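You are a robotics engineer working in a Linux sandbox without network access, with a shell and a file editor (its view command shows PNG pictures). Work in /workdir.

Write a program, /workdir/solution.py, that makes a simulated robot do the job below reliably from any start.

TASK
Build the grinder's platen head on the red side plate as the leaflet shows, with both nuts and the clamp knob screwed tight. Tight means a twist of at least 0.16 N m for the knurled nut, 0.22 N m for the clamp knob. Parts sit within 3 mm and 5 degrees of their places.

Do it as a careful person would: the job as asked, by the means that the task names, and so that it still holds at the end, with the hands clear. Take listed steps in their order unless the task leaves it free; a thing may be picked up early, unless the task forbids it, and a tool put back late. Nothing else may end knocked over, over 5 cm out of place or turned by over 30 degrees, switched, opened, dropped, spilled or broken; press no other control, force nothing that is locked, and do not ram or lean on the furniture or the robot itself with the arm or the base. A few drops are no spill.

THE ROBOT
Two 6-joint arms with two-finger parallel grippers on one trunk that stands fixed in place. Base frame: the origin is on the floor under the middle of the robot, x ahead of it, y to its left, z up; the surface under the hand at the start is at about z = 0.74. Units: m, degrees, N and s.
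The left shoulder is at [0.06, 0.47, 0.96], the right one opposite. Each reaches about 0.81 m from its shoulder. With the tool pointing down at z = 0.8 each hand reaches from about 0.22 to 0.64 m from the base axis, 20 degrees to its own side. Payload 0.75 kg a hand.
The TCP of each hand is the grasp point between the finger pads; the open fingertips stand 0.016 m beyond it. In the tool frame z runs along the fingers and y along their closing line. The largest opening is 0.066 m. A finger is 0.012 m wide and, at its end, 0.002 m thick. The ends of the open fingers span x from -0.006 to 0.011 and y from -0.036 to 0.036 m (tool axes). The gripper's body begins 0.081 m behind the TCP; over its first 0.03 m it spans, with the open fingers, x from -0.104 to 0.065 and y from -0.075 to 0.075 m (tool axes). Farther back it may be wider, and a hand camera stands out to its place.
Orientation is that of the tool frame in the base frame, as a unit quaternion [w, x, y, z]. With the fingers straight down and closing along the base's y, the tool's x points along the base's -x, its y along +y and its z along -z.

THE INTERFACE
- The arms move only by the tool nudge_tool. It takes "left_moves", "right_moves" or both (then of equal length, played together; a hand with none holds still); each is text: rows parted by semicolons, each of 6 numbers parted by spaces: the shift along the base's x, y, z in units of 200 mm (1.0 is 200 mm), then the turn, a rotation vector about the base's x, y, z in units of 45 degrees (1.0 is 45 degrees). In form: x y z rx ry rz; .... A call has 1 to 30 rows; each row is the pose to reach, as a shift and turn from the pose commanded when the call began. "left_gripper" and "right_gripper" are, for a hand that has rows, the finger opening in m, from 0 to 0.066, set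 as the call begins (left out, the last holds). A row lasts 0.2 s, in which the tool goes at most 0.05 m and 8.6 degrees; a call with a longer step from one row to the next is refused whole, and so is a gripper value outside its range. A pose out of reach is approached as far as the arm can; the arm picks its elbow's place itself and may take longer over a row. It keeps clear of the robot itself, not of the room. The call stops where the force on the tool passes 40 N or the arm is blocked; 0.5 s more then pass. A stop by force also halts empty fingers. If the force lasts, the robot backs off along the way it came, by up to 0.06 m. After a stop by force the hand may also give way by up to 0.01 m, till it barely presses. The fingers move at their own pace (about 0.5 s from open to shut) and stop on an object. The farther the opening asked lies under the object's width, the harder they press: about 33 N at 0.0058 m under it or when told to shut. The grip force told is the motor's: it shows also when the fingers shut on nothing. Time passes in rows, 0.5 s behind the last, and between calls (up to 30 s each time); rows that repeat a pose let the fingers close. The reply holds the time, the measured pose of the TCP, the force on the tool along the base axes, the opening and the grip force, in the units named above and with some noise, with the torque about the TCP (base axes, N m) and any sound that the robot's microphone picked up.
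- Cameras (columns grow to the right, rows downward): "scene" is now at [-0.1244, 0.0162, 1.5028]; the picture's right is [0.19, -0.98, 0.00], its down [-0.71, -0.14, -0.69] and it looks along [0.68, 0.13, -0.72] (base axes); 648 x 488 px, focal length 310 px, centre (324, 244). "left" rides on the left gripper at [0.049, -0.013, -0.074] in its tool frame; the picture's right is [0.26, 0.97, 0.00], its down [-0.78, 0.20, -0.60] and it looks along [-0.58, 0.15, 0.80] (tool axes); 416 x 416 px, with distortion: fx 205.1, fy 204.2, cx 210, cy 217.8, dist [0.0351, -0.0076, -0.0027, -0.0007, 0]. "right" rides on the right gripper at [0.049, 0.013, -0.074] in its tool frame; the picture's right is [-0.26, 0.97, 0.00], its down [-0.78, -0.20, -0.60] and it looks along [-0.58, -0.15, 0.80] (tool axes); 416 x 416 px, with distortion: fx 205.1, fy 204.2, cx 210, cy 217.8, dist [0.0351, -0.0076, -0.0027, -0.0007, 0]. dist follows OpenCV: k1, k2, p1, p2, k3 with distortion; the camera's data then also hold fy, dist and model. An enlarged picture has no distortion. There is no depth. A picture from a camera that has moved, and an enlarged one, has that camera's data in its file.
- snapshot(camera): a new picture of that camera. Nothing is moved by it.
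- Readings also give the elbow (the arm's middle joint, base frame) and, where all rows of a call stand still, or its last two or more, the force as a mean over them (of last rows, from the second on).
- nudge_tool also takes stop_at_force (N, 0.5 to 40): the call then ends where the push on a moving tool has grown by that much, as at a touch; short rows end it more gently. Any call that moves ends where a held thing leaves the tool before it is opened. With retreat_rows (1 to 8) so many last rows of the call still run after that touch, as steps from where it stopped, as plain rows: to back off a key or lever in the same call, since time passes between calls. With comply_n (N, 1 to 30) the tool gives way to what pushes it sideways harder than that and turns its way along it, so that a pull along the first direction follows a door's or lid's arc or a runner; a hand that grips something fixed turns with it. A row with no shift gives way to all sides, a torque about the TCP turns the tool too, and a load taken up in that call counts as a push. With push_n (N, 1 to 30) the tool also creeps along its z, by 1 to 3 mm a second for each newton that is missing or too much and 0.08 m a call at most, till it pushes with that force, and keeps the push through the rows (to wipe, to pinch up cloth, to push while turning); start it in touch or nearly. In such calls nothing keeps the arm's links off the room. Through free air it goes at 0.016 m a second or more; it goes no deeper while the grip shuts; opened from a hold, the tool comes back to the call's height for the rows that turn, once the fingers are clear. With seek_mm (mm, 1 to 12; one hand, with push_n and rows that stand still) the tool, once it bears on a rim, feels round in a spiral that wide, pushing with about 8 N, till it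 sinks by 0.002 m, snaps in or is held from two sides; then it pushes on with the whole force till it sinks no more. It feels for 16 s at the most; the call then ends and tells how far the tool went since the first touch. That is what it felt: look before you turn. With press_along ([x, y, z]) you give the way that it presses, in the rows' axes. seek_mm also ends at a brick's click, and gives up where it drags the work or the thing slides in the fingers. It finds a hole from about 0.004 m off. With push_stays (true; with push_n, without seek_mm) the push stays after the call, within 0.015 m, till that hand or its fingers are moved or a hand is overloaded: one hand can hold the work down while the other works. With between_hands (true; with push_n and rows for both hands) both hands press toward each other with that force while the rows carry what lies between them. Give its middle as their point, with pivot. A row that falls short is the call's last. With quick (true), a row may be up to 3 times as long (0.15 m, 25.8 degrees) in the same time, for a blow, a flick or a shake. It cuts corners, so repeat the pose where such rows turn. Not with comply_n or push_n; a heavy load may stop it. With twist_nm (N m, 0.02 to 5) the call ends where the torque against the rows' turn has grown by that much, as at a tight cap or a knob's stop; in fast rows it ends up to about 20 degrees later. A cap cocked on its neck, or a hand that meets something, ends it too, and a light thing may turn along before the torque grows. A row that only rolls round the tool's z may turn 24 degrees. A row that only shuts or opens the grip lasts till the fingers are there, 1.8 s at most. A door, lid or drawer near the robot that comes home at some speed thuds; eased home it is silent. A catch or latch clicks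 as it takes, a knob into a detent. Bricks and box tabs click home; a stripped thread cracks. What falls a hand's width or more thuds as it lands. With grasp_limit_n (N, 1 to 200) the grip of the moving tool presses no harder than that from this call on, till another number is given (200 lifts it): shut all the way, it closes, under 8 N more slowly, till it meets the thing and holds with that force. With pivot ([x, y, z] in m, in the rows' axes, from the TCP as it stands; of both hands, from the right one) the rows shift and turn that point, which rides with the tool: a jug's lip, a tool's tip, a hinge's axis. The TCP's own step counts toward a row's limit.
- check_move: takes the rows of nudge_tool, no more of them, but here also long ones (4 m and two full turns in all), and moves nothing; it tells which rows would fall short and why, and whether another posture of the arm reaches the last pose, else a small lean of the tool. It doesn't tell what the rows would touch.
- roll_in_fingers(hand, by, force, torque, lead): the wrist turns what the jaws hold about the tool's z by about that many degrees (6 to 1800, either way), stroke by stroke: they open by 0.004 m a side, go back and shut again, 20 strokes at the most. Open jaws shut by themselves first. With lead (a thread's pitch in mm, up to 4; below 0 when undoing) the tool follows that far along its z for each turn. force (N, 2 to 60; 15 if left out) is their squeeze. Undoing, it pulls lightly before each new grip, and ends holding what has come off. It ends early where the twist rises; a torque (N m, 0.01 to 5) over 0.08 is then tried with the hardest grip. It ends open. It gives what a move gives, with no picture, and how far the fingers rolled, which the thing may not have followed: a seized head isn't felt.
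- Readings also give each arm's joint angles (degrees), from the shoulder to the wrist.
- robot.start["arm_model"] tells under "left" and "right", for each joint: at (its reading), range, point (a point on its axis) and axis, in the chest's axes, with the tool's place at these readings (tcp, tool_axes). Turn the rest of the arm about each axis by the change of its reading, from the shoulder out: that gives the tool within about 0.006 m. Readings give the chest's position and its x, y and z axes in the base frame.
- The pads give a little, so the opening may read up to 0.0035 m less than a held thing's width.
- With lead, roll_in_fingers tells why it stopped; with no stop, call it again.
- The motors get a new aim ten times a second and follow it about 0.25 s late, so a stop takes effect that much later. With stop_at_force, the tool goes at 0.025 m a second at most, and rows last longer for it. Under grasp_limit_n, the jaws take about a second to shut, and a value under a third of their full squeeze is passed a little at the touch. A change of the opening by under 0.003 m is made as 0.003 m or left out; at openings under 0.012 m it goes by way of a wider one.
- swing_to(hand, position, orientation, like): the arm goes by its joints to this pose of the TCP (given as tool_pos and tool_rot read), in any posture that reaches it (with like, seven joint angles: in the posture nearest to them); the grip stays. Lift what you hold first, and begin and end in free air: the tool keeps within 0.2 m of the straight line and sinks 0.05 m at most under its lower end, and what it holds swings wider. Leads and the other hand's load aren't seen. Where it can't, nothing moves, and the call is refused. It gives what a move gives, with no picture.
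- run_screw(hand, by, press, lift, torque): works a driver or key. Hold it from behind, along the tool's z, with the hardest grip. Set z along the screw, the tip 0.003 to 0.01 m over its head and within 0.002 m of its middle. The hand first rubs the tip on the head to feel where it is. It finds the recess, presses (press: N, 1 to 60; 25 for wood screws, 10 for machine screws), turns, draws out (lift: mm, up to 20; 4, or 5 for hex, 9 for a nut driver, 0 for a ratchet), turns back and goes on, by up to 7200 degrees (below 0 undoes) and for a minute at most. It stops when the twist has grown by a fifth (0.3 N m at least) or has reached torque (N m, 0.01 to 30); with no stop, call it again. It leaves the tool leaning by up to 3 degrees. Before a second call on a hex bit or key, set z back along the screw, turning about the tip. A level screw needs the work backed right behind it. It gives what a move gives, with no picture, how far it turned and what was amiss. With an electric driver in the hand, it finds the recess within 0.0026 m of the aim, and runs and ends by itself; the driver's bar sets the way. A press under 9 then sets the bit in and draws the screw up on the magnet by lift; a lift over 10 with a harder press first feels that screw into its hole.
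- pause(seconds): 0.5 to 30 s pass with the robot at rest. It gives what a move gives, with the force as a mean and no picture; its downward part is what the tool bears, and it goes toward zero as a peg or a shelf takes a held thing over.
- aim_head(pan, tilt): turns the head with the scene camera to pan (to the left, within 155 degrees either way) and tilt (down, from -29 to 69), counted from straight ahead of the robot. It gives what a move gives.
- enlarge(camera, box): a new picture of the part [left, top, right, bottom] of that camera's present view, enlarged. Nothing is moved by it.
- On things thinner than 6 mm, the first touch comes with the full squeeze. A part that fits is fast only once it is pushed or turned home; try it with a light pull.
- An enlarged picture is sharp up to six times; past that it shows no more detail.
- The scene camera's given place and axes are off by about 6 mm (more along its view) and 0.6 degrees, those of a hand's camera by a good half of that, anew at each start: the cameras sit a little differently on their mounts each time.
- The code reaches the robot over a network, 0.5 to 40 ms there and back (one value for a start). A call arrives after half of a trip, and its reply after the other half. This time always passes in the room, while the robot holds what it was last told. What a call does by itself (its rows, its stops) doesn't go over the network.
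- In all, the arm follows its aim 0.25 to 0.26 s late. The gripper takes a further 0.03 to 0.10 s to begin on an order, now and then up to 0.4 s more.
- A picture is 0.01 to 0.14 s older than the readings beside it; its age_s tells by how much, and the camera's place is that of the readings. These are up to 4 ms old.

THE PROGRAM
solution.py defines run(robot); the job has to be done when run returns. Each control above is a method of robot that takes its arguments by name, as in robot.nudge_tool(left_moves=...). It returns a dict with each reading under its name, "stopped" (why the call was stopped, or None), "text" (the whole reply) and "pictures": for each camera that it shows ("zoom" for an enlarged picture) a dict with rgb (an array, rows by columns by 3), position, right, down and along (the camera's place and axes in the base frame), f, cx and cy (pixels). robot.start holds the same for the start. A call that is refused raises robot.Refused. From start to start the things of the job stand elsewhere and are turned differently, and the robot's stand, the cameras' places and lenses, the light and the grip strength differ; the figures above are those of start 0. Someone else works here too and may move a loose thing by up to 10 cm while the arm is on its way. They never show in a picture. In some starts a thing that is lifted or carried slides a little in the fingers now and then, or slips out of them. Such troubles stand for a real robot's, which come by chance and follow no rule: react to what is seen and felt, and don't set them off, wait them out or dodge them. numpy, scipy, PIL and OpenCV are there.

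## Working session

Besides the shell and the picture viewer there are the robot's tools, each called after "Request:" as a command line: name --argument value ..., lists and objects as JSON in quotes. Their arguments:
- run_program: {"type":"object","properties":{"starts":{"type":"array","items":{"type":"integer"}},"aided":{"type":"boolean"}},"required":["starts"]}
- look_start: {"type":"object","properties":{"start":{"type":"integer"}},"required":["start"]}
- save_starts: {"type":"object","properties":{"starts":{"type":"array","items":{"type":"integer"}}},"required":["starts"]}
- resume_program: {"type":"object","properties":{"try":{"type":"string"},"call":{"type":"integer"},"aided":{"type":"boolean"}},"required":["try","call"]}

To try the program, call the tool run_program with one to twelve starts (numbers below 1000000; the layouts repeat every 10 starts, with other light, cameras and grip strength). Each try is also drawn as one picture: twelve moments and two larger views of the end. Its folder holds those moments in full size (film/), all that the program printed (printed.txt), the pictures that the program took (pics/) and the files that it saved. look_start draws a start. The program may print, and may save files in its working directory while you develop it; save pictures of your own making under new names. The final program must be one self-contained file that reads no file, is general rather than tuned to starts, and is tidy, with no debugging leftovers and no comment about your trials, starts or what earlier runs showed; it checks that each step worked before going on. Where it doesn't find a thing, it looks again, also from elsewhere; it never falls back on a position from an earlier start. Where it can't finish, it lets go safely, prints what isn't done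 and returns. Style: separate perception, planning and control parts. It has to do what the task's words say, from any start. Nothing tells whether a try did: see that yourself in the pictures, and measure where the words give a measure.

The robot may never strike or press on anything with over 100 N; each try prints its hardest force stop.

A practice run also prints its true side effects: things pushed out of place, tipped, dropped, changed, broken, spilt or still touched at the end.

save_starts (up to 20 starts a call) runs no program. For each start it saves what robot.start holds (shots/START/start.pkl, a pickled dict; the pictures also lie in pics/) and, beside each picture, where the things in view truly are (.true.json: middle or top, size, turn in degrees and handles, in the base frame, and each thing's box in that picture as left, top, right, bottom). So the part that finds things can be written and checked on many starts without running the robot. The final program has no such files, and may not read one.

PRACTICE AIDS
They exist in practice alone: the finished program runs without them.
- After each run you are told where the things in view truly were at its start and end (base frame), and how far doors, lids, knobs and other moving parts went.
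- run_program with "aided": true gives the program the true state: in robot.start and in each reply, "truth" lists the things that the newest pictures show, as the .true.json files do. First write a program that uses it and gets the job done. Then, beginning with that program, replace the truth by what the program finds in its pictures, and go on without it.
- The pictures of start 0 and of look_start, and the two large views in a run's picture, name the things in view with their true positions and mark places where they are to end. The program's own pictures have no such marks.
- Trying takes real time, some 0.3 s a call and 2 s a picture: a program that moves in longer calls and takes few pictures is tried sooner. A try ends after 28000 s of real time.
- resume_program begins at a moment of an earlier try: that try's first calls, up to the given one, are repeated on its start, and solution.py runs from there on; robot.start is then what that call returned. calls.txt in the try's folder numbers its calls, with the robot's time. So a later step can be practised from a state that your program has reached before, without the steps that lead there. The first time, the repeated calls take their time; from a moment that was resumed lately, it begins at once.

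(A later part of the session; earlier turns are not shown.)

```bash
cd /workdir && cat src/30_arm_model.py src/50_planning.py
```

```text
# ======================================================================================
# Arm model
# ======================================================================================

UPPER_ARM = np.array([0.05955, 0, 0.3])
FOREARM = 0.3
WRIST_TO_TCP = 0.1997
TCP_TO_TIPS = frame((1.8 * MM, 0, 16 * MM))
ELBOW_STRAIGHT = np.arctan2(UPPER_ARM[0], UPPER_ARM[2])
LINKS = np.array([[0, 0, 0], [0, 0, 0], UPPER_ARM, [0, 0, 0.2], [0, 0, 0.1], [0, 0, 0.1047]])
LINK_MASSES = np.array([0, 0.8, 0.32, 0.41, 0.12, 0.75])
LINK_CENTRES = np.array([[0, 0, 0], [0.01, 0, 0.21], [0, 0, 0.105],
                         [0, 0, 0.05], [0, 0, 0.045], [-0.012, 0, 0]])
JOINT_AXES = (2, 1, 1, 2, 1, 2)
JOINT_LOW = np.array([-175, -104, 2, -175, -105, -175]) * DEG
JOINT_HIGH = np.array([175, 70, 178, 175, 126, 175]) * DEG


def reserve(joints):
    """The angle that is left before a joint's end or before elbow or wrist is too nearly straight."""
    return min(joints[2] - ELBOW_STRAIGHT - 15 * DEG, 3 * (joints[4] - 10 * DEG),
               3 * min((joints - JOINT_LOW).min(), (JOINT_HIGH - joints).min()) - 3 * DEG)


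class Kinematics:
    """An arm as drawn: six joint angles give the pose of its TCP."""

    def __init__(self, side):
        sign = -1 if side == "left" else 1
        self.shoulder = np.array([0.06, -0.47 * sign, 0.96])
        self.signs = np.array([sign, 1, 1, sign, 1, sign])

    def links(self, joints):
        pose, poses = frame(self.shoulder), []
        for link, axis, angle in zip(LINKS, JOINT_AXES, joints * self.signs):
            pose = pose @ frame(link) @ turn(axis, angle)
            poses.append(pose)
        return poses

    def tool(self, joints):
        return self.links(joints)[-1] @ frame((0, 0, WRIST_TO_TCP - LINKS[5, 2]))

    def joints(self, tool):
        """The elbow-up angles for a pose; beyond reach, those of the stretched arm."""
        wrist = tool[:3, 3] - WRIST_TO_TCP * tool[:3, 2] - self.shoulder
        upper = np.linalg.norm(UPPER_ARM)
        bend = np.arccos(np.clip(
            (wrist @ wrist - upper ** 2 - FOREARM ** 2) / (2 * upper * FOREARM), -1, 1))
        swing = np.arctan2(wrist[1], wrist[0])
        lift = (np.arctan2(np.hypot(*wrist[:2]), wrist[2]) - ELBOW_STRAIGHT
                - np.arctan2(FOREARM * np.sin(bend), upper + FOREARM * np.cos(bend)))
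        elbow = bend + ELBOW_STRAIGHT
        rest = (turn(2, swing) @ turn(1, lift + elbow)).T[:3, :3] @ tool[:3, :3]
        return self.signs * [swing, lift, elbow, np.arctan2(rest[1, 2], rest[0, 2]),
                             np.arccos(np.clip(rest[2, 2], -1, 1)),
                             np.arctan2(rest[2, 1], -rest[2, 0])]

    def axes(self, links):
        return np.array([link[:3, axis] for link, axis in zip(links, JOINT_AXES)]) * self.signs[:, None]

    def jacobian(self, joints):
        links = self.links(joints)
        axes, origins = self.axes(links), np.array([link[:3, 3] for link in links])
        return np.c_[np.cross(axes, self.tool(joints)[:3, 3] - origins), axes].T

    def weight_torques(self, joints):
        links = self.links(joints)
        centres = np.array([apply(link, centre) for link, centre in zip(links, LINK_CENTRES)])
        levers = [LINK_MASSES[k:] @ (centres[k:] - links[k][:3, 3]) for k in range(6)]
        return (self.axes(links) * np.cross(levers, -9.81 * UP)).sum(1)


class Calibration:
    """Where an arm's camera and fingertips truly are, learned from sightings of the plate.

    The unknowns are the joints' zero errors, their give under the arm's weight, a shift
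    of the shoulder and the camera's error on its mount.
    """
    SPREAD = np.r_[[2 * DEG] * 6, np.array([0.001, 0.1, 0.1, 0.3, 0.5, 0.001]) * DEG,
                   [8 * MM] * 3, [1.5 * MM] * 3, [0.4 * DEG] * 3]
    SCATTER = np.diag(np.r_[[0.8 * MM] * 3, [0.2 * DEG] * 3] ** 2)

    def __init__(self, kinematics, mount):
        self.kinematics = kinematics
        self.mount = mount
        self.errors = np.zeros(len(self.SPREAD))
        self.sightings = []

    @property
    def tips_in_camera(self):
        return inverse(self.mount) @ TCP_TO_TIPS

    def camera(self, joints, errors=None, torques=None):
        errors = self.errors if errors is None else errors
        torques = self.kinematics.weight_torques(joints) if torques is None else torques
        tool = self.kinematics.tool(joints + errors[:6] + errors[6:12] * torques)
        return frame(errors[12:15]) @ tool @ self.mount @ twist(errors[15:])

    def tips(self, joints):
        return self.camera(joints) @ self.tips_in_camera

    def joints(self, tips):
        """The joint readings at which the fingertips have this pose."""
        errors = self.errors
        true = self.kinematics.joints(
            frame(-errors[12:15]) @ tips @ inverse(self.mount @ twist(errors[15:]) @ self.tips_in_camera))
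        return true - errors[:6] - errors[6:12] * self.kinematics.weight_torques(true - errors[:6])

    def learn(self, joints, seen, plate, information):
        """Takes in that the camera saw the plate at the pose seen, in the camera's frame."""
        covariance = np.linalg.inv(information + np.eye(6)) + self.SCATTER
        self.sightings.append((joints, self.kinematics.weight_torques(joints), seen,
                               np.linalg.cholesky(np.linalg.inv(covariance)).T))

        def misfit(errors):
            return np.concatenate([errors / self.SPREAD] + [
                weight @ difference(self.camera(angles, errors, torques) @ sight, plate)
                for angles, torques, sight, weight in self.sightings])

        for _ in range(3 if len(self.sightings) < 8 else 1):
            now = misfit(self.errors)
            slopes = np.stack([misfit(self.errors + nudge) - now
                               for nudge in np.diag(self.SPREAD * 1e-3)], 1) * 1e3
            self.errors = self.errors - self.SPREAD * np.linalg.lstsq(slopes, now, rcond=None)[0]
# ======================================================================================
# Planning
# ======================================================================================

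WIDEST = 0.066
HOVER = 16 * MM
SEATED = 2.8 * MM               # how far the rim of a seated part may seem to stand proud
CRUISE = TABLE + 105 * MM       # above every loose part
LOW_CRUISE = TABLE + 25 * MM    # a heavy part is not lifted higher than it has to be
LONGEST_STROKE = 150 * DEG
HOPELESS = 1000                 # the cost of a plan that would run into something
LEAFLET = 0.72                  # the hands stay nearer than the stand at the back

# The pitch of a thread, how far a part runs down it and the twist that makes the part tight.
Thread = namedtuple("Thread", "pitch travel torque")
THREADS = {NUT: Thread(1.5 * MM, 9 * MM, 0.16), KNOB: Thread(1.25 * MM, 7.5 * MM, 0.22)}

# How high above a part's underside the fingertips hold it.
HOLDS = {SPACER: 3.5 * MM, BEARING: 4.3 * MM, SLEEVE: 20 * MM, BLACK_WHEEL: 26 * MM,
         BLUE_WHEEL: 26 * MM, WASHER: 0, NUT: 2.5 * MM, KNOB: 63 * MM, PLATEN: 42 * MM}

# A goal for a part: its pose there, how far above that it starts onto its pin, and its thread.
# A spot on the table has no pin.
Seat = namedtuple("Seat", "pose entry thread")

# How a hand carries a part: the part's poses at both ends; the hand's pose in the part's frame
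# as the fingers shut and as they hold it; their opening; the angle of one stroke of screwing.
Carry = namedtuple("Carry", "cost side source goal approach grasp opening stroke")


def assembly_steps(plate):
    """The leaflet's steps in their order, as (kind, where, seat)."""
    def seat(kind, where, height, pin):
        return Seat(plate @ frame(where + UP * height), pin - height, THREADS.get(kind))

    wheels = {"left": BLACK_WHEEL, "right": BLUE_WHEEL}
    steps = []
    for kind, height in ((SPACER, 0), (BEARING, 12), (SLEEVE, 22), (None, 16),
                         (BEARING, 58), (WASHER, 68), (NUT, 73.5)):
        for side, axle in AXLES.items():
            part = kind or wheels[side]
            steps.append((part, "on the %s axle" % side, seat(part, axle, height * MM, AXLE_TOP)))
    return steps + [(PLATEN, "on its pins", seat(PLATEN, STUD, 0, STUD_TOP)),
                    (KNOB, "on the stud", seat(KNOB, STUD, PLATEN_FOOT, STUD_TOP))]


def proud(kind, pose, seat):
    """How far a part's rim stands above where it should, if the part is on the seat's pin."""
    if apart(pose[:3, 3], seat.pose[:3, 3]) > 5.5 * MM or lean(pose) > 15 * DEG:
        return None
    return pose[2, 3] - seat.pose[2, 3] + min(kind.radius, 16 * MM) * np.sin(lean(pose))


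def gate(kind, seat):
    """The height above its seat at which a part has to be in line; a wheel's is that of its bearing."""
    return 6 * MM if kind in (BLACK_WHEEL, BLUE_WHEEL) else seat.entry


def grip_width(kind):
    return 6 * MM if kind is PLATEN else 2 * kind.radius


def hand_pose(position, azimuth, tilt):
    """Fingers down, the camera looking toward the azimuth, the tips leaning that way by tilt."""
    return frame(position) @ turn(2, azimuth) @ turn(1, np.pi - tilt)


def bearing_to(calibration, place):
    """The azimuth of a place as seen from an arm's shoulder."""
    x, y, _ = place - calibration.kinematics.shoulder
    return np.arctan2(y, x)


def clearances(points, solids, margins=0.0):
    """How far the points, less their margins, stay beside or above each solid."""
    return np.array([((points @ planes[:, :3].T + planes[:, 3])[:, planes[:, 2] > -0.5].max(1) - margins).min()
                     for planes in solids])


def ring_grasp(kind, tilt):
    """The hand's pose, in a round part's frame, with the fingers at this angle to its axis."""
    if abs(tilt) > 60 * DEG:
        return hand_pose(kind.middle + (np.sign(tilt) * min(kind.radius - 4 * MM, 8 * MM), 0, 0), 0, tilt)
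    pad, most = min((kind.height - HOLDS[kind]) / 2, 6 * MM), kind.radius - 5.5 * MM
    return hand_pose((np.clip(pad * np.tan(tilt), -most, most), 0, HOLDS[kind] + 4 * MM * abs(np.sin(tilt))),
                     0, tilt)


class Planner:
    """Finds the least awkward way for one arm to carry one part to a seat."""

    def __init__(self, side, calibration, bench, thing):
        self.side, self.calibration, self.thing, self.misses = side, calibration, thing, bench.misses
        self.obstacles = bench.obstacles(thing)
        self.opening = min(max(grip_width(thing.kind) + 14 * MM, 32 * MM), WIDEST)
        self.points = hand_points(self.opening)
        self.margins = np.minimum(3 * MM - 0.12 * self.points[:, 2], 10 * MM)
        self.takes = {}

    def cost(self, pose, rise, ease):
        """How awkward a hand pose is, with the way up from it; ease is the reserve to aim at."""
        if pose[2, 2] > -np.cos(57 * DEG) or abs(pose[2, 1]) > 0.5:
            return np.inf
        spare = min(reserve(self.calibration.joints(raised(pose, height))) for height in (0, rise))
        if spare < 4 * DEG:
            return np.inf
        body = apply(pose, self.points)
        cuts = -clearances(body, self.obstacles, self.margins)
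        crowding = (np.maximum(cuts, 0) / (2 * MM)) ** 2 + (np.maximum(cuts - 5 * MM, 0) / (0.3 * MM)) ** 2
        overhang = max(body[:, 0].max() - max(pose[0, 3] + 0.04, 0.62), 0)
        return crowding.sum() + (max(ease - spare, 0) / (6 * DEG)) ** 2 + (overhang / 0.025) ** 2

    def take_cost(self, pose):
        again = sum(12 * np.exp(-np.sum((difference(pose, miss) / np.repeat([20 * MM, 25 * DEG], 3)) ** 2))
                    for miss in self.misses)
        return again + self.cost(pose, self.thing.skin[:, 2].max() - pose[2, 3] + 2 * HOVER, 22 * DEG)

    def put_cost(self, pose, seat):
        return self.cost(pose, seat.entry + HOVER, (36 if seat.entry else 22) * DEG)

    def turn_cost(self, pose):
        """The cost of fingers that do not close level, or not across the arm's line."""
        aside = np.angle(complex(pose[1, 1], -pose[0, 1]) / np.exp(1j * bearing_to(self.calibration, pose[:3, 3])))
        return (aside / (60 * DEG)) ** 2 + (pose[2, 1] / 0.1) ** 2

    def best_source(self, tilt):
        """The cost and the frame in which a round part is best taken."""
        if tilt not in self.takes:
            grasp = ring_grasp(self.thing.kind, tilt)
            poses = [self.thing.pose @ end @ turn(2, roll)
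                     for end in self.thing.kind.ends for roll in np.arange(0, 360, 10) * DEG]
            self.takes[tilt] = min(((self.take_cost(pose @ grasp) + self.turn_cost(pose @ grasp), pose)
                                    for pose in poses), key=first)
        return self.takes[tilt]

    def best_goal(self, grasp, seat):
        """The cost, the pose and the stroke for a round part at its seat."""
        centre = frame(apply(seat.pose, self.thing.kind.middle))
        bearing = bearing_to(self.calibration, centre[:3, 3])
        asides = span((120 if seat.entry else 180) * DEG, 10 * DEG)
        poses = [centre @ turn(2, bearing + aside) @ inverse(centre) @ seat.pose for aside in asides]
        costs = np.array([self.put_cost(pose @ grasp, seat) + self.turn_cost(pose @ grasp) for pose in poses])
        if lean(seat.pose) > 45 * DEG:      # with a top toward the shoulder, it can be stood up next
            costs += 30 * (1 - np.cos(len(self.thing.kind.ends) * (asides - np.pi)))
        counts = range(4, int(round(LONGEST_STROKE / (10 * DEG))) + 1) if seat.thread else (0,)
        cost, last, count = min((costs[k - count:k + 1].max() + (count and (20 / count) ** 2), k, count)
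                                for count in counts for k in range(count, len(costs)))
        return cost, poses[last], count * 10 * DEG

    def ring_plans(self, seat):
        tilts, best = (0, 8, 15, 22, 29, 36, -10), np.inf
        if lean(seat.pose) > 45 * DEG:
            tilts = (90, -90, 70, -70, 110, -110)
        elif self.thing.leaning:
            tilts = (0, 12, -12, 24, -24, 36, -36, 45, -45, 54, -54)
        for tilt in np.array(tilts) * DEG:
            grasp = ring_grasp(self.thing.kind, tilt)
            slant = ((np.pi - lean(seat.pose @ grasp)) / (10 * DEG)) ** 2
            take, source = self.best_source(tilt) if slant < best else (np.inf, None)
            if take + slant < best:
                put, goal, stroke = self.best_goal(grasp, seat)
                best = min(best, take + put + slant)
                yield Carry(take + put + slant, self.side, source, goal, grasp, grasp, self.opening, stroke)

    def platen_plans(self, seat):
        """The fingers pinch the platen's face; to reach farther, they may tip it as they shut."""
        pinch, source = np.array([PLATEN_FACE, 0, HOLDS[PLATEN]]), self.thing.pose
        for azimuth, tilt in grid((90, -90), (-10, 0, 10, 20, 30, 40, 48)) * DEG:
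            grasp = hand_pose(pinch, azimuth, tilt)
            put = self.put_cost(seat.pose @ grasp, seat) + (tilt / (15 * DEG)) ** 2
            for tip in np.array([0, 7, 14, 21, 28]) * DEG:
                approach = frame(pinch) @ turn(1, -tip) @ frame(-pinch) @ grasp
                cost = put + self.take_cost(source @ approach) + (tip / (5 * DEG)) ** 2
                yield Carry(cost, self.side, source, seat.pose, approach, grasp, self.opening, 0.0)

    def plan(self, seat):
        plans = self.platen_plans if self.thing.kind is PLATEN else self.ring_plans
        return min(plans(seat), key=first, default=Carry(np.inf, *[None] * 7))


def staging_seats(bench, thing):
    """Bare spots on the table to stand a part on; either hand gets at the first of them."""
    kind, spots = thing.kind, bench.free_spots
    room = spots[:, 2] - kind.radius
    for other in bench.having("loose"):
        if other is not thing:
            room = np.minimum(room, apart(spots[:, None], other.skin).min(1) - kind.radius)
    crowding = (np.maximum(50 * MM - room, 0) / (10 * MM)) ** 2
    reach = np.hypot(spots[:, 0] - 0.06, np.abs(spots[:, 1]) + 0.47)
    strays = [np.maximum(reach - 0.53, 0) / 0.02]
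    strays += [apart(spots, (0.38, y)) / 0.05 for y in (-0.33, -0.15, 0.15, 0.33)]
    return [Seat(frame((*spots[np.argmin(crowding + stray ** 2), :2], TABLE)), 0.0, None) for stray in strays]


def lying(kind, seat):
    """The seat of a round part that lies on its side on a spot."""
    return seat._replace(pose=raised(seat.pose, kind.radius) @ turn(1, 90 * DEG) @ frame(-kind.middle))


def carries(calibrations, bench, thing, seats):
    """The better arm's carry of a part to each of these seats."""
    planners = [Planner(side, calibration, bench, thing) for side, calibration in calibrations.items()]
    return [min((planner.plan(seat) for planner in planners), key=first) for seat in seats]


def choose_carry(calibrations, bench, things, seat):
    """Which of these parts goes next, how and where to.

    An upright part goes to the seat, or to a spot where the other hand can take it over.
    One that is not upright is stood up on a spot, or first laid there the right way round.
    """
    options = []
    for thing in things:
        spots = staging_seats(bench, thing)
        goals, stops, delay = [seat], spots[:1], 25
        if thing.leaning and proud(thing.kind, thing.pose, seat) is None:
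            goals, stops, delay = spots, [lying(thing.kind, spot) for spot in spots], 70
        options += [(carry.cost, thing, carry, goal)
                    for carry, goal in zip(carries(calibrations, bench, thing, goals), goals)]
        if min(map(first, options)) < delay:
            continue
        rest = replace(bench, things=[other for other in bench.things if other is not thing], misses=[])
        for carry, stop in zip(carries(calibrations, bench, thing, stops), stops):
            if carry.cost + delay < min(map(first, options)):
                onward = min(carries(calibrations, rest, Thing(thing.kind, carry.goal), goals), key=first)
                options.append((carry.cost + delay + min(onward.cost, HOPELESS / 2), thing, carry, stop))
    cost, thing, carry, goal = min(options, key=first)
    if cost > HOPELESS:
        raise Trouble("no hand gets at the %s" % thing.kind.name)
    return thing, carry, goal


def vantage(calibration, obstacles, target, distance, earlier):
    """The cost and the pose of a hand that points at a target and sees it, unlike earlier eyes."""
    options, points = [(np.inf, None)], hand_points(WIDEST)
    probes = target + block((-10, 10), (-10, 10), (5,))
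    seen_from = [(eye - target) / np.linalg.norm(eye - target) for eye in earlier]
    for aside, tilt, back in grid(span(120, 30), (-10, 5, 20, 35, 50), (0, 40, 100)) * (DEG, DEG, MM):
        pose = hand_pose(target, bearing_to(calibration, target) + aside, tilt) @ frame(-(distance + back) * UP)
        spare = reserve(calibration.joints(pose))
        body = apply(pose, points)
        if spare > 6 * DEG and body[:, 0].max() < LEAFLET and clearances(body, obstacles).min() > 15 * MM:
            eye = (pose @ inverse(calibration.tips_in_camera))[:3, 3]
            ray = (eye - target) / np.linalg.norm(eye - target)
            cost = (20 * hidden(eye, probes, obstacles, 0).mean() + ((tilt - 15 * DEG) / (25 * DEG)) ** 2
                    + (aside / (80 * DEG)) ** 2 + (max(20 * DEG - spare, 0) / (8 * DEG)) ** 2 + back / (20 * MM)
                    + sum(8 * np.exp(8 * (ray @ other - 1)) for other in seen_from))
            options.append((cost, pose))
    return min(options, key=first)


def within_reach(calibration, pose):
    """The pose, drawn toward the shoulder as far as is needed."""
    angle = bearing_to(calibration, pose[:3, 3])
    inward = frame(-4 * MM * np.array([np.cos(angle), np.sin(angle), 0]))
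    for _ in range(40):
        if reserve(calibration.joints(pose)) > 3 * DEG:
            break
        pose = inward @ pose
    return pose


def route(calibration, obstacles, points, start, goal, cruise):
    """Hand poses that lead up from the start, over everything in the way and down to the goal."""
    def climb(pose, top):
        heights = np.linspace(0, top - pose[2, 3], int((top - pose[2, 3]) / (15 * MM)) + 2)
        return [pose] + [within_reach(calibration, raised(pose, height)) for height in heights[1:]]

    begin, end = calibration.joints(start), calibration.joints(goal)
    count = int(max(np.linalg.norm(goal[:3, 3] - start[:3, 3]) / 0.03,
                    np.abs(end - begin).max() / (6 * DEG))) + 1
    arc = [calibration.tips(begin + (end - begin) * k / count) for k in range(count + 1)]
    hang = max(pose[2, 3] - apply(pose, points)[:, 2].min() for pose in arc)
    for floor in np.arange(cruise + hang, 1.08, 10 * MM):
        heights = np.maximum(np.linspace(start[2, 3], goal[2, 3], count + 1), floor)
        way = [within_reach(calibration, raised(pose, height - pose[2, 3]))
               for pose, height in zip(arc, heights)]
        steps = [pose for a, b in zip(way, way[1:]) for pose in between(a, b, 12 * MM, 6 * DEG)]
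        if all(clearances(apply(pose, points), obstacles).min() > 12 * MM for pose in steps):
            break
    return climb(start, heights[0])[1:] + way + climb(goal, heights[-1])[::-1]
```

```bash
cd /workdir && cat src/60_control.py src/70_cell.py
```

```text
# ======================================================================================
# Control
# ======================================================================================

# How far each joint sags and sticks: by itself, per N m of the arm's weight and per N m of a load.
SAG = np.array([[0, 0, 0, 0, 0, 0], [0, 0.145, 0.14, 0.8, 0.8, 0], [0, 0.26, 0.08, 0.3, 0.3, 0]]) * DEG
STICTION = np.array([[0.27, 0.29, 0.42, 0.05, 0.15, 0.2], [0, 0.055, 0, 0, 0, 0], [0, 0.09, 0.03, 0, 0, 0]]) * DEG
LEARNING_RATES = np.array([0.4, 0.55, 0.25, 0.12, 0.12, 0.12])


def reading_pose(reply, side):
    w, x, y, z = reply[side + "_tool_rot"]
    return frame(reply[side + "_tool_pos"], Rotation.from_quat([x, y, z, w]).as_matrix())


class Camera:
    """Takes enlarged pictures of places in the room."""

    def __init__(self, robot, name):
        self.robot, self.name = robot, name
        self.lens = View(robot.start["pictures"][name])
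        self.gains = white_balance(self.lens)

    def photo(self, eye, points=None):
        """A view that holds the points, or the whole picture, for a camera that is at eye."""
        size = self.lens.size.astype(float)
        box = np.r_[0, 0, size]
        if points is not None:
            pixels = np.clip(self.lens.project(apply(inverse(eye), points)), 0, size)
            half = size / 2 * np.clip((np.ptp(pixels, axis=0) / size).max(), 1 / 6, 1)
            middle = np.clip((pixels.min(0) + pixels.max(0)) / 2, half, size - half)
            box = np.clip(np.r_[middle - half, middle + half], 0, np.r_[size, size])
        reply = self.robot.enlarge(camera=self.name, box=box.round(1).tolist())
        return View(reply["pictures"]["zoom"], self.gains)


class Arm:
    """Moves a hand's fingertips to true poses, allowing for sag and friction in the joints."""

    def __init__(self, robot, side):
        self.robot, self.side = robot, side
        self.kinematics = Kinematics(side)
        self.camera = Camera(robot, side)
        tool = reading_pose(robot.start, side)
        self.calibration = Calibration(self.kinematics, inverse(tool) @ self.camera.lens.eye)
        self.local = np.eye(4)      # a correction that holds near the last sighting
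        self.leads = np.zeros((2, 6))       # learned extra aim of each joint, going down and up
        self.burden = 0.0           # the mass that the hand bears
        self.load = None            # the part in the hand
        self.held = None            # its pose in the frame of the fingertips
        self.take(robot.start)
        self.aim = self.joints
        self.course = self.joints, np.zeros(6)      # the last target and the way each joint went
        self.sure = False           # whether the aim is known to be the robot's own

    def take(self, reply):
        """Takes in the readings. The tool's pose is told more finely than the joint angles."""
        rough = np.delete(reply[self.side + "_joint angles"], 2) * DEG
        weights = np.array([10.0] * 3 + [0.75] * 3)
        slopes = self.kinematics.jacobian(rough) * weights[:, None]
        miss = difference(reading_pose(reply, self.side), self.kinematics.tool(rough)) * weights
        self.joints = rough + np.linalg.solve(slopes.T @ slopes + np.eye(6), slopes.T @ miss)
        self.opening = reply[self.side + "_opening"]
        self.reply = reply

    @property
    def eye(self):
        return self.local @ self.calibration.camera(self.joints)

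    @property
    def tips(self):
        return self.eye @ self.calibration.tips_in_camera

    def joints_for(self, tips):
        return self.calibration.joints(inverse(self.local) @ tips)

    def aim_for(self, joints, ways=np.zeros(6)):
        """The aim that brings the joints to these angles, each moving its way (-1, 0 or 1)."""
        torques = np.array([np.ones(6), self.kinematics.weight_torques(joints),
                            -9.81 * self.burden * self.kinematics.jacobian(joints)[2]])
        lead = self.leads.mean(0) + ways * (self.leads[1] - self.leads[0]) / 2
        return joints - (SAG * torques).sum(0) + ways * (STICTION * np.abs(torques)).sum(0) + lead

    def swing(self, tips):
        """Goes to a pose in free air by an absolute order, after which the aim is known."""
        joints = self.aim_for(self.joints_for(tips))
        tool = self.kinematics.tool(joints)
        x, y, z, w = Rotation.from_matrix(tool[:3, :3]).as_quat().tolist()
        try:
            self.take(self.robot.swing_to(hand=self.side, position=tool[:3, 3].tolist(),
                                          orientation=[w, x, y, z],
                                          like=(np.insert(joints, 2, 0) / DEG).tolist()))
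        except self.robot.Refused:
            return
        self.sure = not self.reply["stopped"]
        self.aim = joints if self.sure else self.joints

    def send(self, aims, opening=None):
        """Plays the joint aims as rows."""
        options = {} if opening is None else {self.side + "_gripper": float(opening)}
        path, last = [], self.aim
        for aim in aims:
            step = difference(self.kinematics.tool(aim), self.kinematics.tool(last))
            count = int(max(np.linalg.norm(step[:3]) / 0.045, np.linalg.norm(step[3:]) / (8 * DEG))) + 1
            path += [last + (aim - last) * k / count for k in range(1, count + 1)]
            last = aim
        for k in range(0, len(path), 30):
            origin = self.kinematics.tool(self.aim)
            rows = [difference(self.kinematics.tool(aim), origin) / np.repeat([0.2, 45 * DEG], 3)
                    for aim in path[k:k + 30]]
            moves = "; ".join(" ".join("%.6f" % value for value in row) for row in rows)
            self.take(self.robot.nudge_tool(**{self.side + "_moves": moves}, **options))
            self.aim = path[k:k + 30][-1]
            self.sure &= "out of reach" not in self.reply["text"]
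            if self.reply["stopped"]:
                self.aim, self.sure = self.joints, False
                raise Stopped("the %s hand was stopped: %s" % (self.side, self.reply["stopped"]))

    def follow(self, poses, free=True, opening=None, onward=False):
        """Moves the fingertips through the poses, one a row; free if nothing is touched.

        Onward, it goes on from where the last move was to end, so that no joint turns back.
        """
        last, ways = self.course if onward else (self.joints, np.zeros(6))
        start, aims = self.joints, []
        for pose in poses:
            target = self.joints_for(pose)
            if reserve(target) < -2 * DEG:
                raise Trouble("a pose is out of the %s arm's reach" % self.side)
            moving = np.abs(target - last) > 0.04 * DEG
            ways, last = np.where(moving, np.sign(target - last), ways), np.where(moving, target, last)
            aims.append(self.aim_for(last, ways))
        aims += [aims[-1], aims[-1], self.aim_for(last)] if free else [aims[-1]]
        self.course = last, ways * (not free)
        self.send(aims, opening)
        note("follow", side=self.side, start=start, q=self.joints, target=last, aim=self.aim, ways=ways, droop=self.leads.mean(0), leads=self.leads, stiction=np.abs(self.aim_for(last, ways) - self.aim_for(last)), burden=self.burden, n=len(poses), free=free, err=difference(self.tips, poses[-1]), reply=self.reply)  #DBG
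        if free and self.sure:
            short = np.clip(last - self.joints, -0.5 * DEG, 0.5 * DEG) * [ways < 0, ways > 0]
            self.leads = np.clip(0.97 * self.leads + LEARNING_RATES * short, -0.6 * DEG, 0.6 * DEG)

    def line(self, pose, step=8 * MM, free=True):
        self.follow(between(self.tips, pose, step, 3 * DEG), free)

    def settle(self, pose, level=0.9 * MM, vertical=2 * MM):
        """Goes straight to a pose in free air, and again until it is near enough."""
        for attempt in range(7):
            miss = difference(pose, self.tips)
            error = max(np.linalg.norm(miss[:2]) / level, abs(miss[2]) / vertical,
                        np.linalg.norm(miss[3:]) / (0.8 * DEG))
            if error < 1 + 0.15 * max(attempt - 2, 0):
                return True
            self.line(pose)
        self.sure = False
        return error < 3

    def grip(self, opening):
        self.send([self.aim] * 4, opening)

    def photo(self, points=None, screens=()):
        view = self.camera.photo(self.eye, points)
        view.eye = self.eye
        view.screens = hand_shape(self.opening).at(self.tips).solids + list(screens)
        return view
# ======================================================================================
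# Getting about and looking
# ======================================================================================

class Cell:
    """The robot at its bench."""

    def __init__(self, robot):
        self.robot = robot
        self.arms = {side: Arm(robot, side) for side in AXLES}
        self.scene = Camera(robot, "scene")
        self.scene_eye = None
        self.bench = None

    @staticmethod
    def parking(arm):
        return hand_pose((0.26, 0.55 * np.sign(arm.kinematics.shoulder[1]), 1.01), 0, 0)

    def park(self, but=None):
        for arm in self.arms.values():
            if arm is not but and apart(arm.tips[:3, 3], self.parking(arm)[:3, 3]) > 0.04:
                self.travel(arm, self.parking(arm))

    def travel(self, arm, goal, opening=None):
        points = hand_points(max(arm.opening, opening or 0))
        if arm.load:
            points = np.vstack([points, apply(arm.held, arm.load.kind.skin)])
        arm.local = np.eye(4)
        if not arm.sure:
            arm.swing(within_reach(arm.calibration, raised(arm.tips, 20 * MM)))
        arm.follow(route(arm.calibration, self.bench.obstacles(arm.load), points, arm.tips, goal,
                         LOW_CRUISE if arm.burden else CRUISE), opening=opening)

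    def prepare(self):
        for arm in self.arms.values():
            arm.swing(self.parking(arm))
        self.find_plate()
        self.survey()
        for arm in self.arms.values():
            self.calibrate(arm)

    def find_plate(self):
        for pan, tilt in ((0, 46), (25, 42), (-25, 42), (0, 58)):
            self.robot.aim_head(pan=pan, tilt=tilt)
            wide = self.scene.photo(None)
            for place in spot_plate(wide):
                view = self.scene.photo(wide.eye, place + block((-90, 90), (-150, 150), (0, 90)))
                fit = fit_plate(view, place)
                show(view, [(PLATE, fit.pose)], "plate %.2f" % fit.quality)  #DBG
                if fit.quality > 0.7:
                    origin = view.on_level(view.pixels(fit.pose[:3, 3]), PLATE_TOP)
                    self.bench = Bench(frame(origin) @ turn(2, heading(fit.pose)))
                    self.scene_eye = self.bench.plate @ inverse(fit.pose) @ view.eye
                    say("plate", origin * 1000, heading(fit.pose) / DEG, fit.quality)  #DBG
                    return
        raise Trouble("the red plate was not found")

    def scene_view(self, middle, half):
        view = self.scene.photo(self.scene_eye, np.r_[middle, TABLE] + grid(*zip(-np.array(half), half), (0, 0.05)))
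        view.eye, view.screens = self.scene_eye, self.bench.screens()
        return view

    def scene_tiles(self):
        """Overlapping views of the whole bench, each with the place in its middle."""
        self.park()
        return [(self.scene_view(middle, (0.15, 0.18)), middle) for middle in grid((0.41, 0.64), span(0.44, 0.22))]

    def survey(self):
        """Finds the parts, their boards and the bare table with the scene camera."""
        bench = self.bench
        found = find_parts([view for view, _ in self.scene_tiles()])
        say("found", [(s.kind.name, round(float(s.score), 2), (s.pose[:2, 3] * 1000).round().astype(int).tolist()) for s in found])  #DBG
        bench.things = [Thing(sighting.kind, sighting.pose) for sighting in found]
        bench.add_boards()
        for kind, count in STOCK.items():
            behind_plate = bench.plate @ frame((0.14, 0, TABLE - PLATE_TOP))
            bench.things += [Thing(kind, behind_plate, "lost") for _ in range(count - len(bench.having("loose", kind)))]
        places = grid(np.arange(0.28, 0.46, 0.01), span(0.36, 0.01), (TABLE,))
        bench.free_spots = np.c_[places[:, :2], bare_table(self.scene_view((0.37, 0), (0.19, 0.46)), places)]

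    def calibrate_fingertips(self, arm):
        arm.grip(0.045)
        view = arm.photo(apply(arm.tips, block((-15, 15), (-35, 35), (-15, 5))))
        view.eye, view.screens = inverse(arm.calibration.tips_in_camera), []
        fit = fit_fingertips(view, arm.opening)
        show(view, [(fingertip_shape(arm.opening), fit.pose)], "tips %.2f" % fit.quality)  #DBG
        say("tips", arm.side, fit.pose[:3, 3] * 1000, fit.quality)  #DBG
        if fit.quality > 0.75:
            arm.calibration.mount = frame(-fit.pose[:3, 3]) @ arm.calibration.mount
        arm.grip(WIDEST)
        return fit.quality > 0.75

    def calibrate(self, arm):
        """Looks at the plate from several postures to learn the arm's errors."""
        self.park(but=arm)
        target = apply(self.bench.plate, 0.7 * AXLES[arm.side])
        azimuth = bearing_to(arm.calibration, target)
        fingertips, fixes = False, 0
        for aside, tilt, back, height in ((0, 5, 0.13, 0.18), (50, 0, 0.12, 0.15), (-50, 0, 0.12, 0.15),
                                          (0, 25, 0.11, 0.135), (0, -8, 0.2, 0.135), (0, 0, 0.22, 0.07),
                                          (30, 15, 0.15, 0.18), (-30, 15, 0.15, 0.14)):
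            toward = azimuth + 0.4 * aside * DEG
            place = target - back * np.array([np.cos(toward), np.sin(toward), 0]) + height * UP
            pose = hand_pose(place, azimuth + aside * DEG, tilt * DEG)
            self.travel(arm, within_reach(arm.calibration, pose))
            fingertips = fingertips or self.calibrate_fingertips(arm)
            fixes += self.fix(arm, (45, 20, 15, 12, 8)[min(fixes, 4)] * MM)
            if fixes >= 6 and fingertips:
                return
        if fixes < 4 or not fingertips:
            raise Trouble("the %s hand's camera could not be calibrated" % arm.side)

    def fix(self, arm, slack=4 * MM, close=None):
        """Corrects the arm's idea of where it is from a look at the plate."""
        plate = self.bench.plate
        if arm.load:
            arm.load.pose = arm.tips @ arm.held
        screens = [planes for thing in self.bench.having("loose") for planes in thing.solids]
        views = [arm.photo(None, screens)] + ([arm.photo(close, screens)] if close is not None else [])
        fixture = self.bench.fixture()
        for reach in (slack, 2.5 * slack):
            fit = fit_fixture(views, fixture, plate, reach)
            if fit.quality > 0.6 and fit.count > 60:
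                break
        else:
            show(views[0], [(fixture, fit.pose)], "nofix %.2f" % fit.quality)  #DBG
            say("no fix", fit.quality, fit.count)  #DBG
            return False
        show(views[0], [(fixture, fit.pose)], "fix %.2f" % fit.quality)  #DBG
        before = arm.tips  #DBG
        seen = inverse(views[0].eye) @ fit.pose
        arm.calibration.learn(arm.joints, seen, plate, fit.information)
        arm.local = plate @ inverse(seen) @ inverse(arm.calibration.camera(arm.joints))
        say(" fix", fit.quality, fit.count, difference(arm.tips, before)[:3] * 1000, difference(arm.tips, before)[3:] / DEG)  #DBG
        return True

    def look_at(self, arm, thing, slack, spread, others=()):
        """The sighting, in a close view from a hand, of a part near its supposed pose or one of the others."""
        region = (thing.skin[:, None] + block(*[(-4 - slack / MM, 4 + slack / MM)] * 3)).reshape(-1, 3)
        view = arm.photo(region, self.bench.screens(thing))
        guesses = [raised(thing.pose, height * MM) for height in (0, 1.5, -1.5, 3, -3)]
        seen = fit_close(view, thing.kind, guesses + list(others), slack, spread)
        show(view, [(thing.kind.shape, seen.pose)], "part %.2f" % seen.score)  #DBG
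        say(" look", thing.kind.name, float(seen.score), "tint", float(tint(view, thing.kind, seen.pose)), difference(seen.pose, thing.pose)[:3] * 1000, difference(seen.pose, thing.pose)[3:] / DEG)  #DBG
        return seen


class Search:
    """Finds a lost part: on its pin, else with the scene camera, else with the hands' cameras."""

    def __init__(self, cell, seat):
        self.cell, self.bench, self.seat = cell, cell.bench, seat
        self.eyes = []      # where the close looks so far were taken from

    def go_and_see(self, target, distance, earlier):
        """Points a hand at the target and returns its arm, or None if no hand gets a sight of it."""
        obstacles = self.bench.obstacles()
        _, pose, arm = min(((*vantage(arm.calibration, obstacles, target, distance, earlier), arm)
                            for arm in self.cell.arms.values()), key=first)
        if pose is None:
            return None
        self.cell.park(but=arm)
        self.cell.travel(arm, pose, WIDEST)
        earlier.append(arm.eye[:3, 3])
        return arm

    def view_of(self, target, distance, half, earlier):
        arm = self.go_and_see(target, distance, earlier)
        return arm and arm.photo(target + grid((-half, half), (-half, half), (0,)), self.bench.screens())

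    def on_pin(self, thing):
        kind, seat = thing.kind, self.seat
        thing.pose = raised(seat.pose, seat.entry)
        for _ in range(2):
            arm = self.go_and_see(apply(seat.pose, kind.middle), seat.entry + 40 * MM, self.eyes)
            if arm:
                self.cell.fix(arm)
                hull = apply(seat.pose, kind.skin)
                view = arm.photo(np.vstack([hull - 8 * MM, hull + 8 * MM + seat.entry * UP]), self.bench.screens())
                seen = fit_on_pin(view, kind, seat.pose, seat.entry)
                show(view, [(kind.shape, seen.pose)], "part pin %.2f" % seen.score)  #DBG
                say(" on pin", float(seen.score), difference(seen.pose, seat.pose)[:3] * 1000, lean(seen.pose) / DEG)  #DBG
                above = proud(kind, seen.pose, seat)
                if seen.score > 0.6 and above is not None:
                    done = above < SEATED and not seat.thread
                    thing.pose, thing.state = (seat.pose, "fitted") if done else (seen.pose, "loose")
                    return True
                if seen.score < 0.3:
                    break
        return False

    def confirm(self, thing, hint):
        """Takes a close look at where the part seems to be, and another from elsewhere."""
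        kind, thing.pose = thing.kind, hint
        size = np.linalg.norm(kind.skin - kind.middle, axis=1).max()
        view = self.view_of(thing.middle, 55 * MM + size / 2, size + 22 * MM, self.eyes)
        sightings = sight_strays(view, kind, self.bench, thing.middle, 30 * MM, 2)[:6] if view else []
        show_strays(view, sightings, "close")  #DBG
        if not sightings or sightings[0].score < 0.4:
            return False
        thing.pose = sightings[0].pose
        view = self.view_of(thing.middle, 55 * MM + size / 2, size + 16 * MM, self.eyes) or view
        sightings += sight_strays(view, kind, self.bench, thing.middle, 12 * MM, 1)[:4]
        best = agreed(sightings, (sightings[0].view, view))
        show_strays(view, [best], "second")  #DBG
        thing.pose = best.pose
        true_pose(None, thing)  #DBG
        if best.score > 0.55 and not self.bench.knows(kind, best.pose):
            thing.state = "loose"
        return thing.state == "loose"

    def hints(self, kind, last):
        """Poses where a part may be, from ever wider looks."""
        tiles = self.cell.scene_tiles()
        sightings = [sighting for view, middle in tiles
                     for sighting in sight_strays(view, kind, self.bench, middle, 0.2, 2)]
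        if kind is PLATEN:
            sightings += [sighting for view, _ in tiles for sighting in sight_parts(view, kind, 2)]
        places = grid(np.arange(0.31, 0.72, 0.135), span(0.54, 0.18), (PEG_SEAT,))
        places = [np.r_[last[:2], PEG_SEAT], *sorted(places, key=lambda place: apart(place, last))]
        for place in [None] + places:
            if place is not None:
                view = self.view_of(place, 0.14, 0.11, [])
                sightings = sight_strays(view, kind, self.bench, place, 0.14, 3) if view else []
                show_strays(view, sightings, "wide")  #DBG
            yield from distinct(sightings, last)[:2]

    def find(self, thing):
        guess = thing.pose
        near_pin = apart(thing.place, self.seat.pose[:3, 3]) < 40 * MM
        if near_pin and self.on_pin(thing):
            return
        thing.pose = guess
        for hint in islice(self.hints(thing.kind, guess[:3, 3]), 8):
            say(" hint", float(hint.score), hint.pose[:3, 3] * 1000, lean(hint.pose) / DEG)  #DBG
            if self.confirm(thing, hint.pose):
                return
            thing.pose = guess
        if not self.on_pin(thing):
            thing.pose = guess
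            raise Missing("the %s is not found" % thing.kind.name)
```

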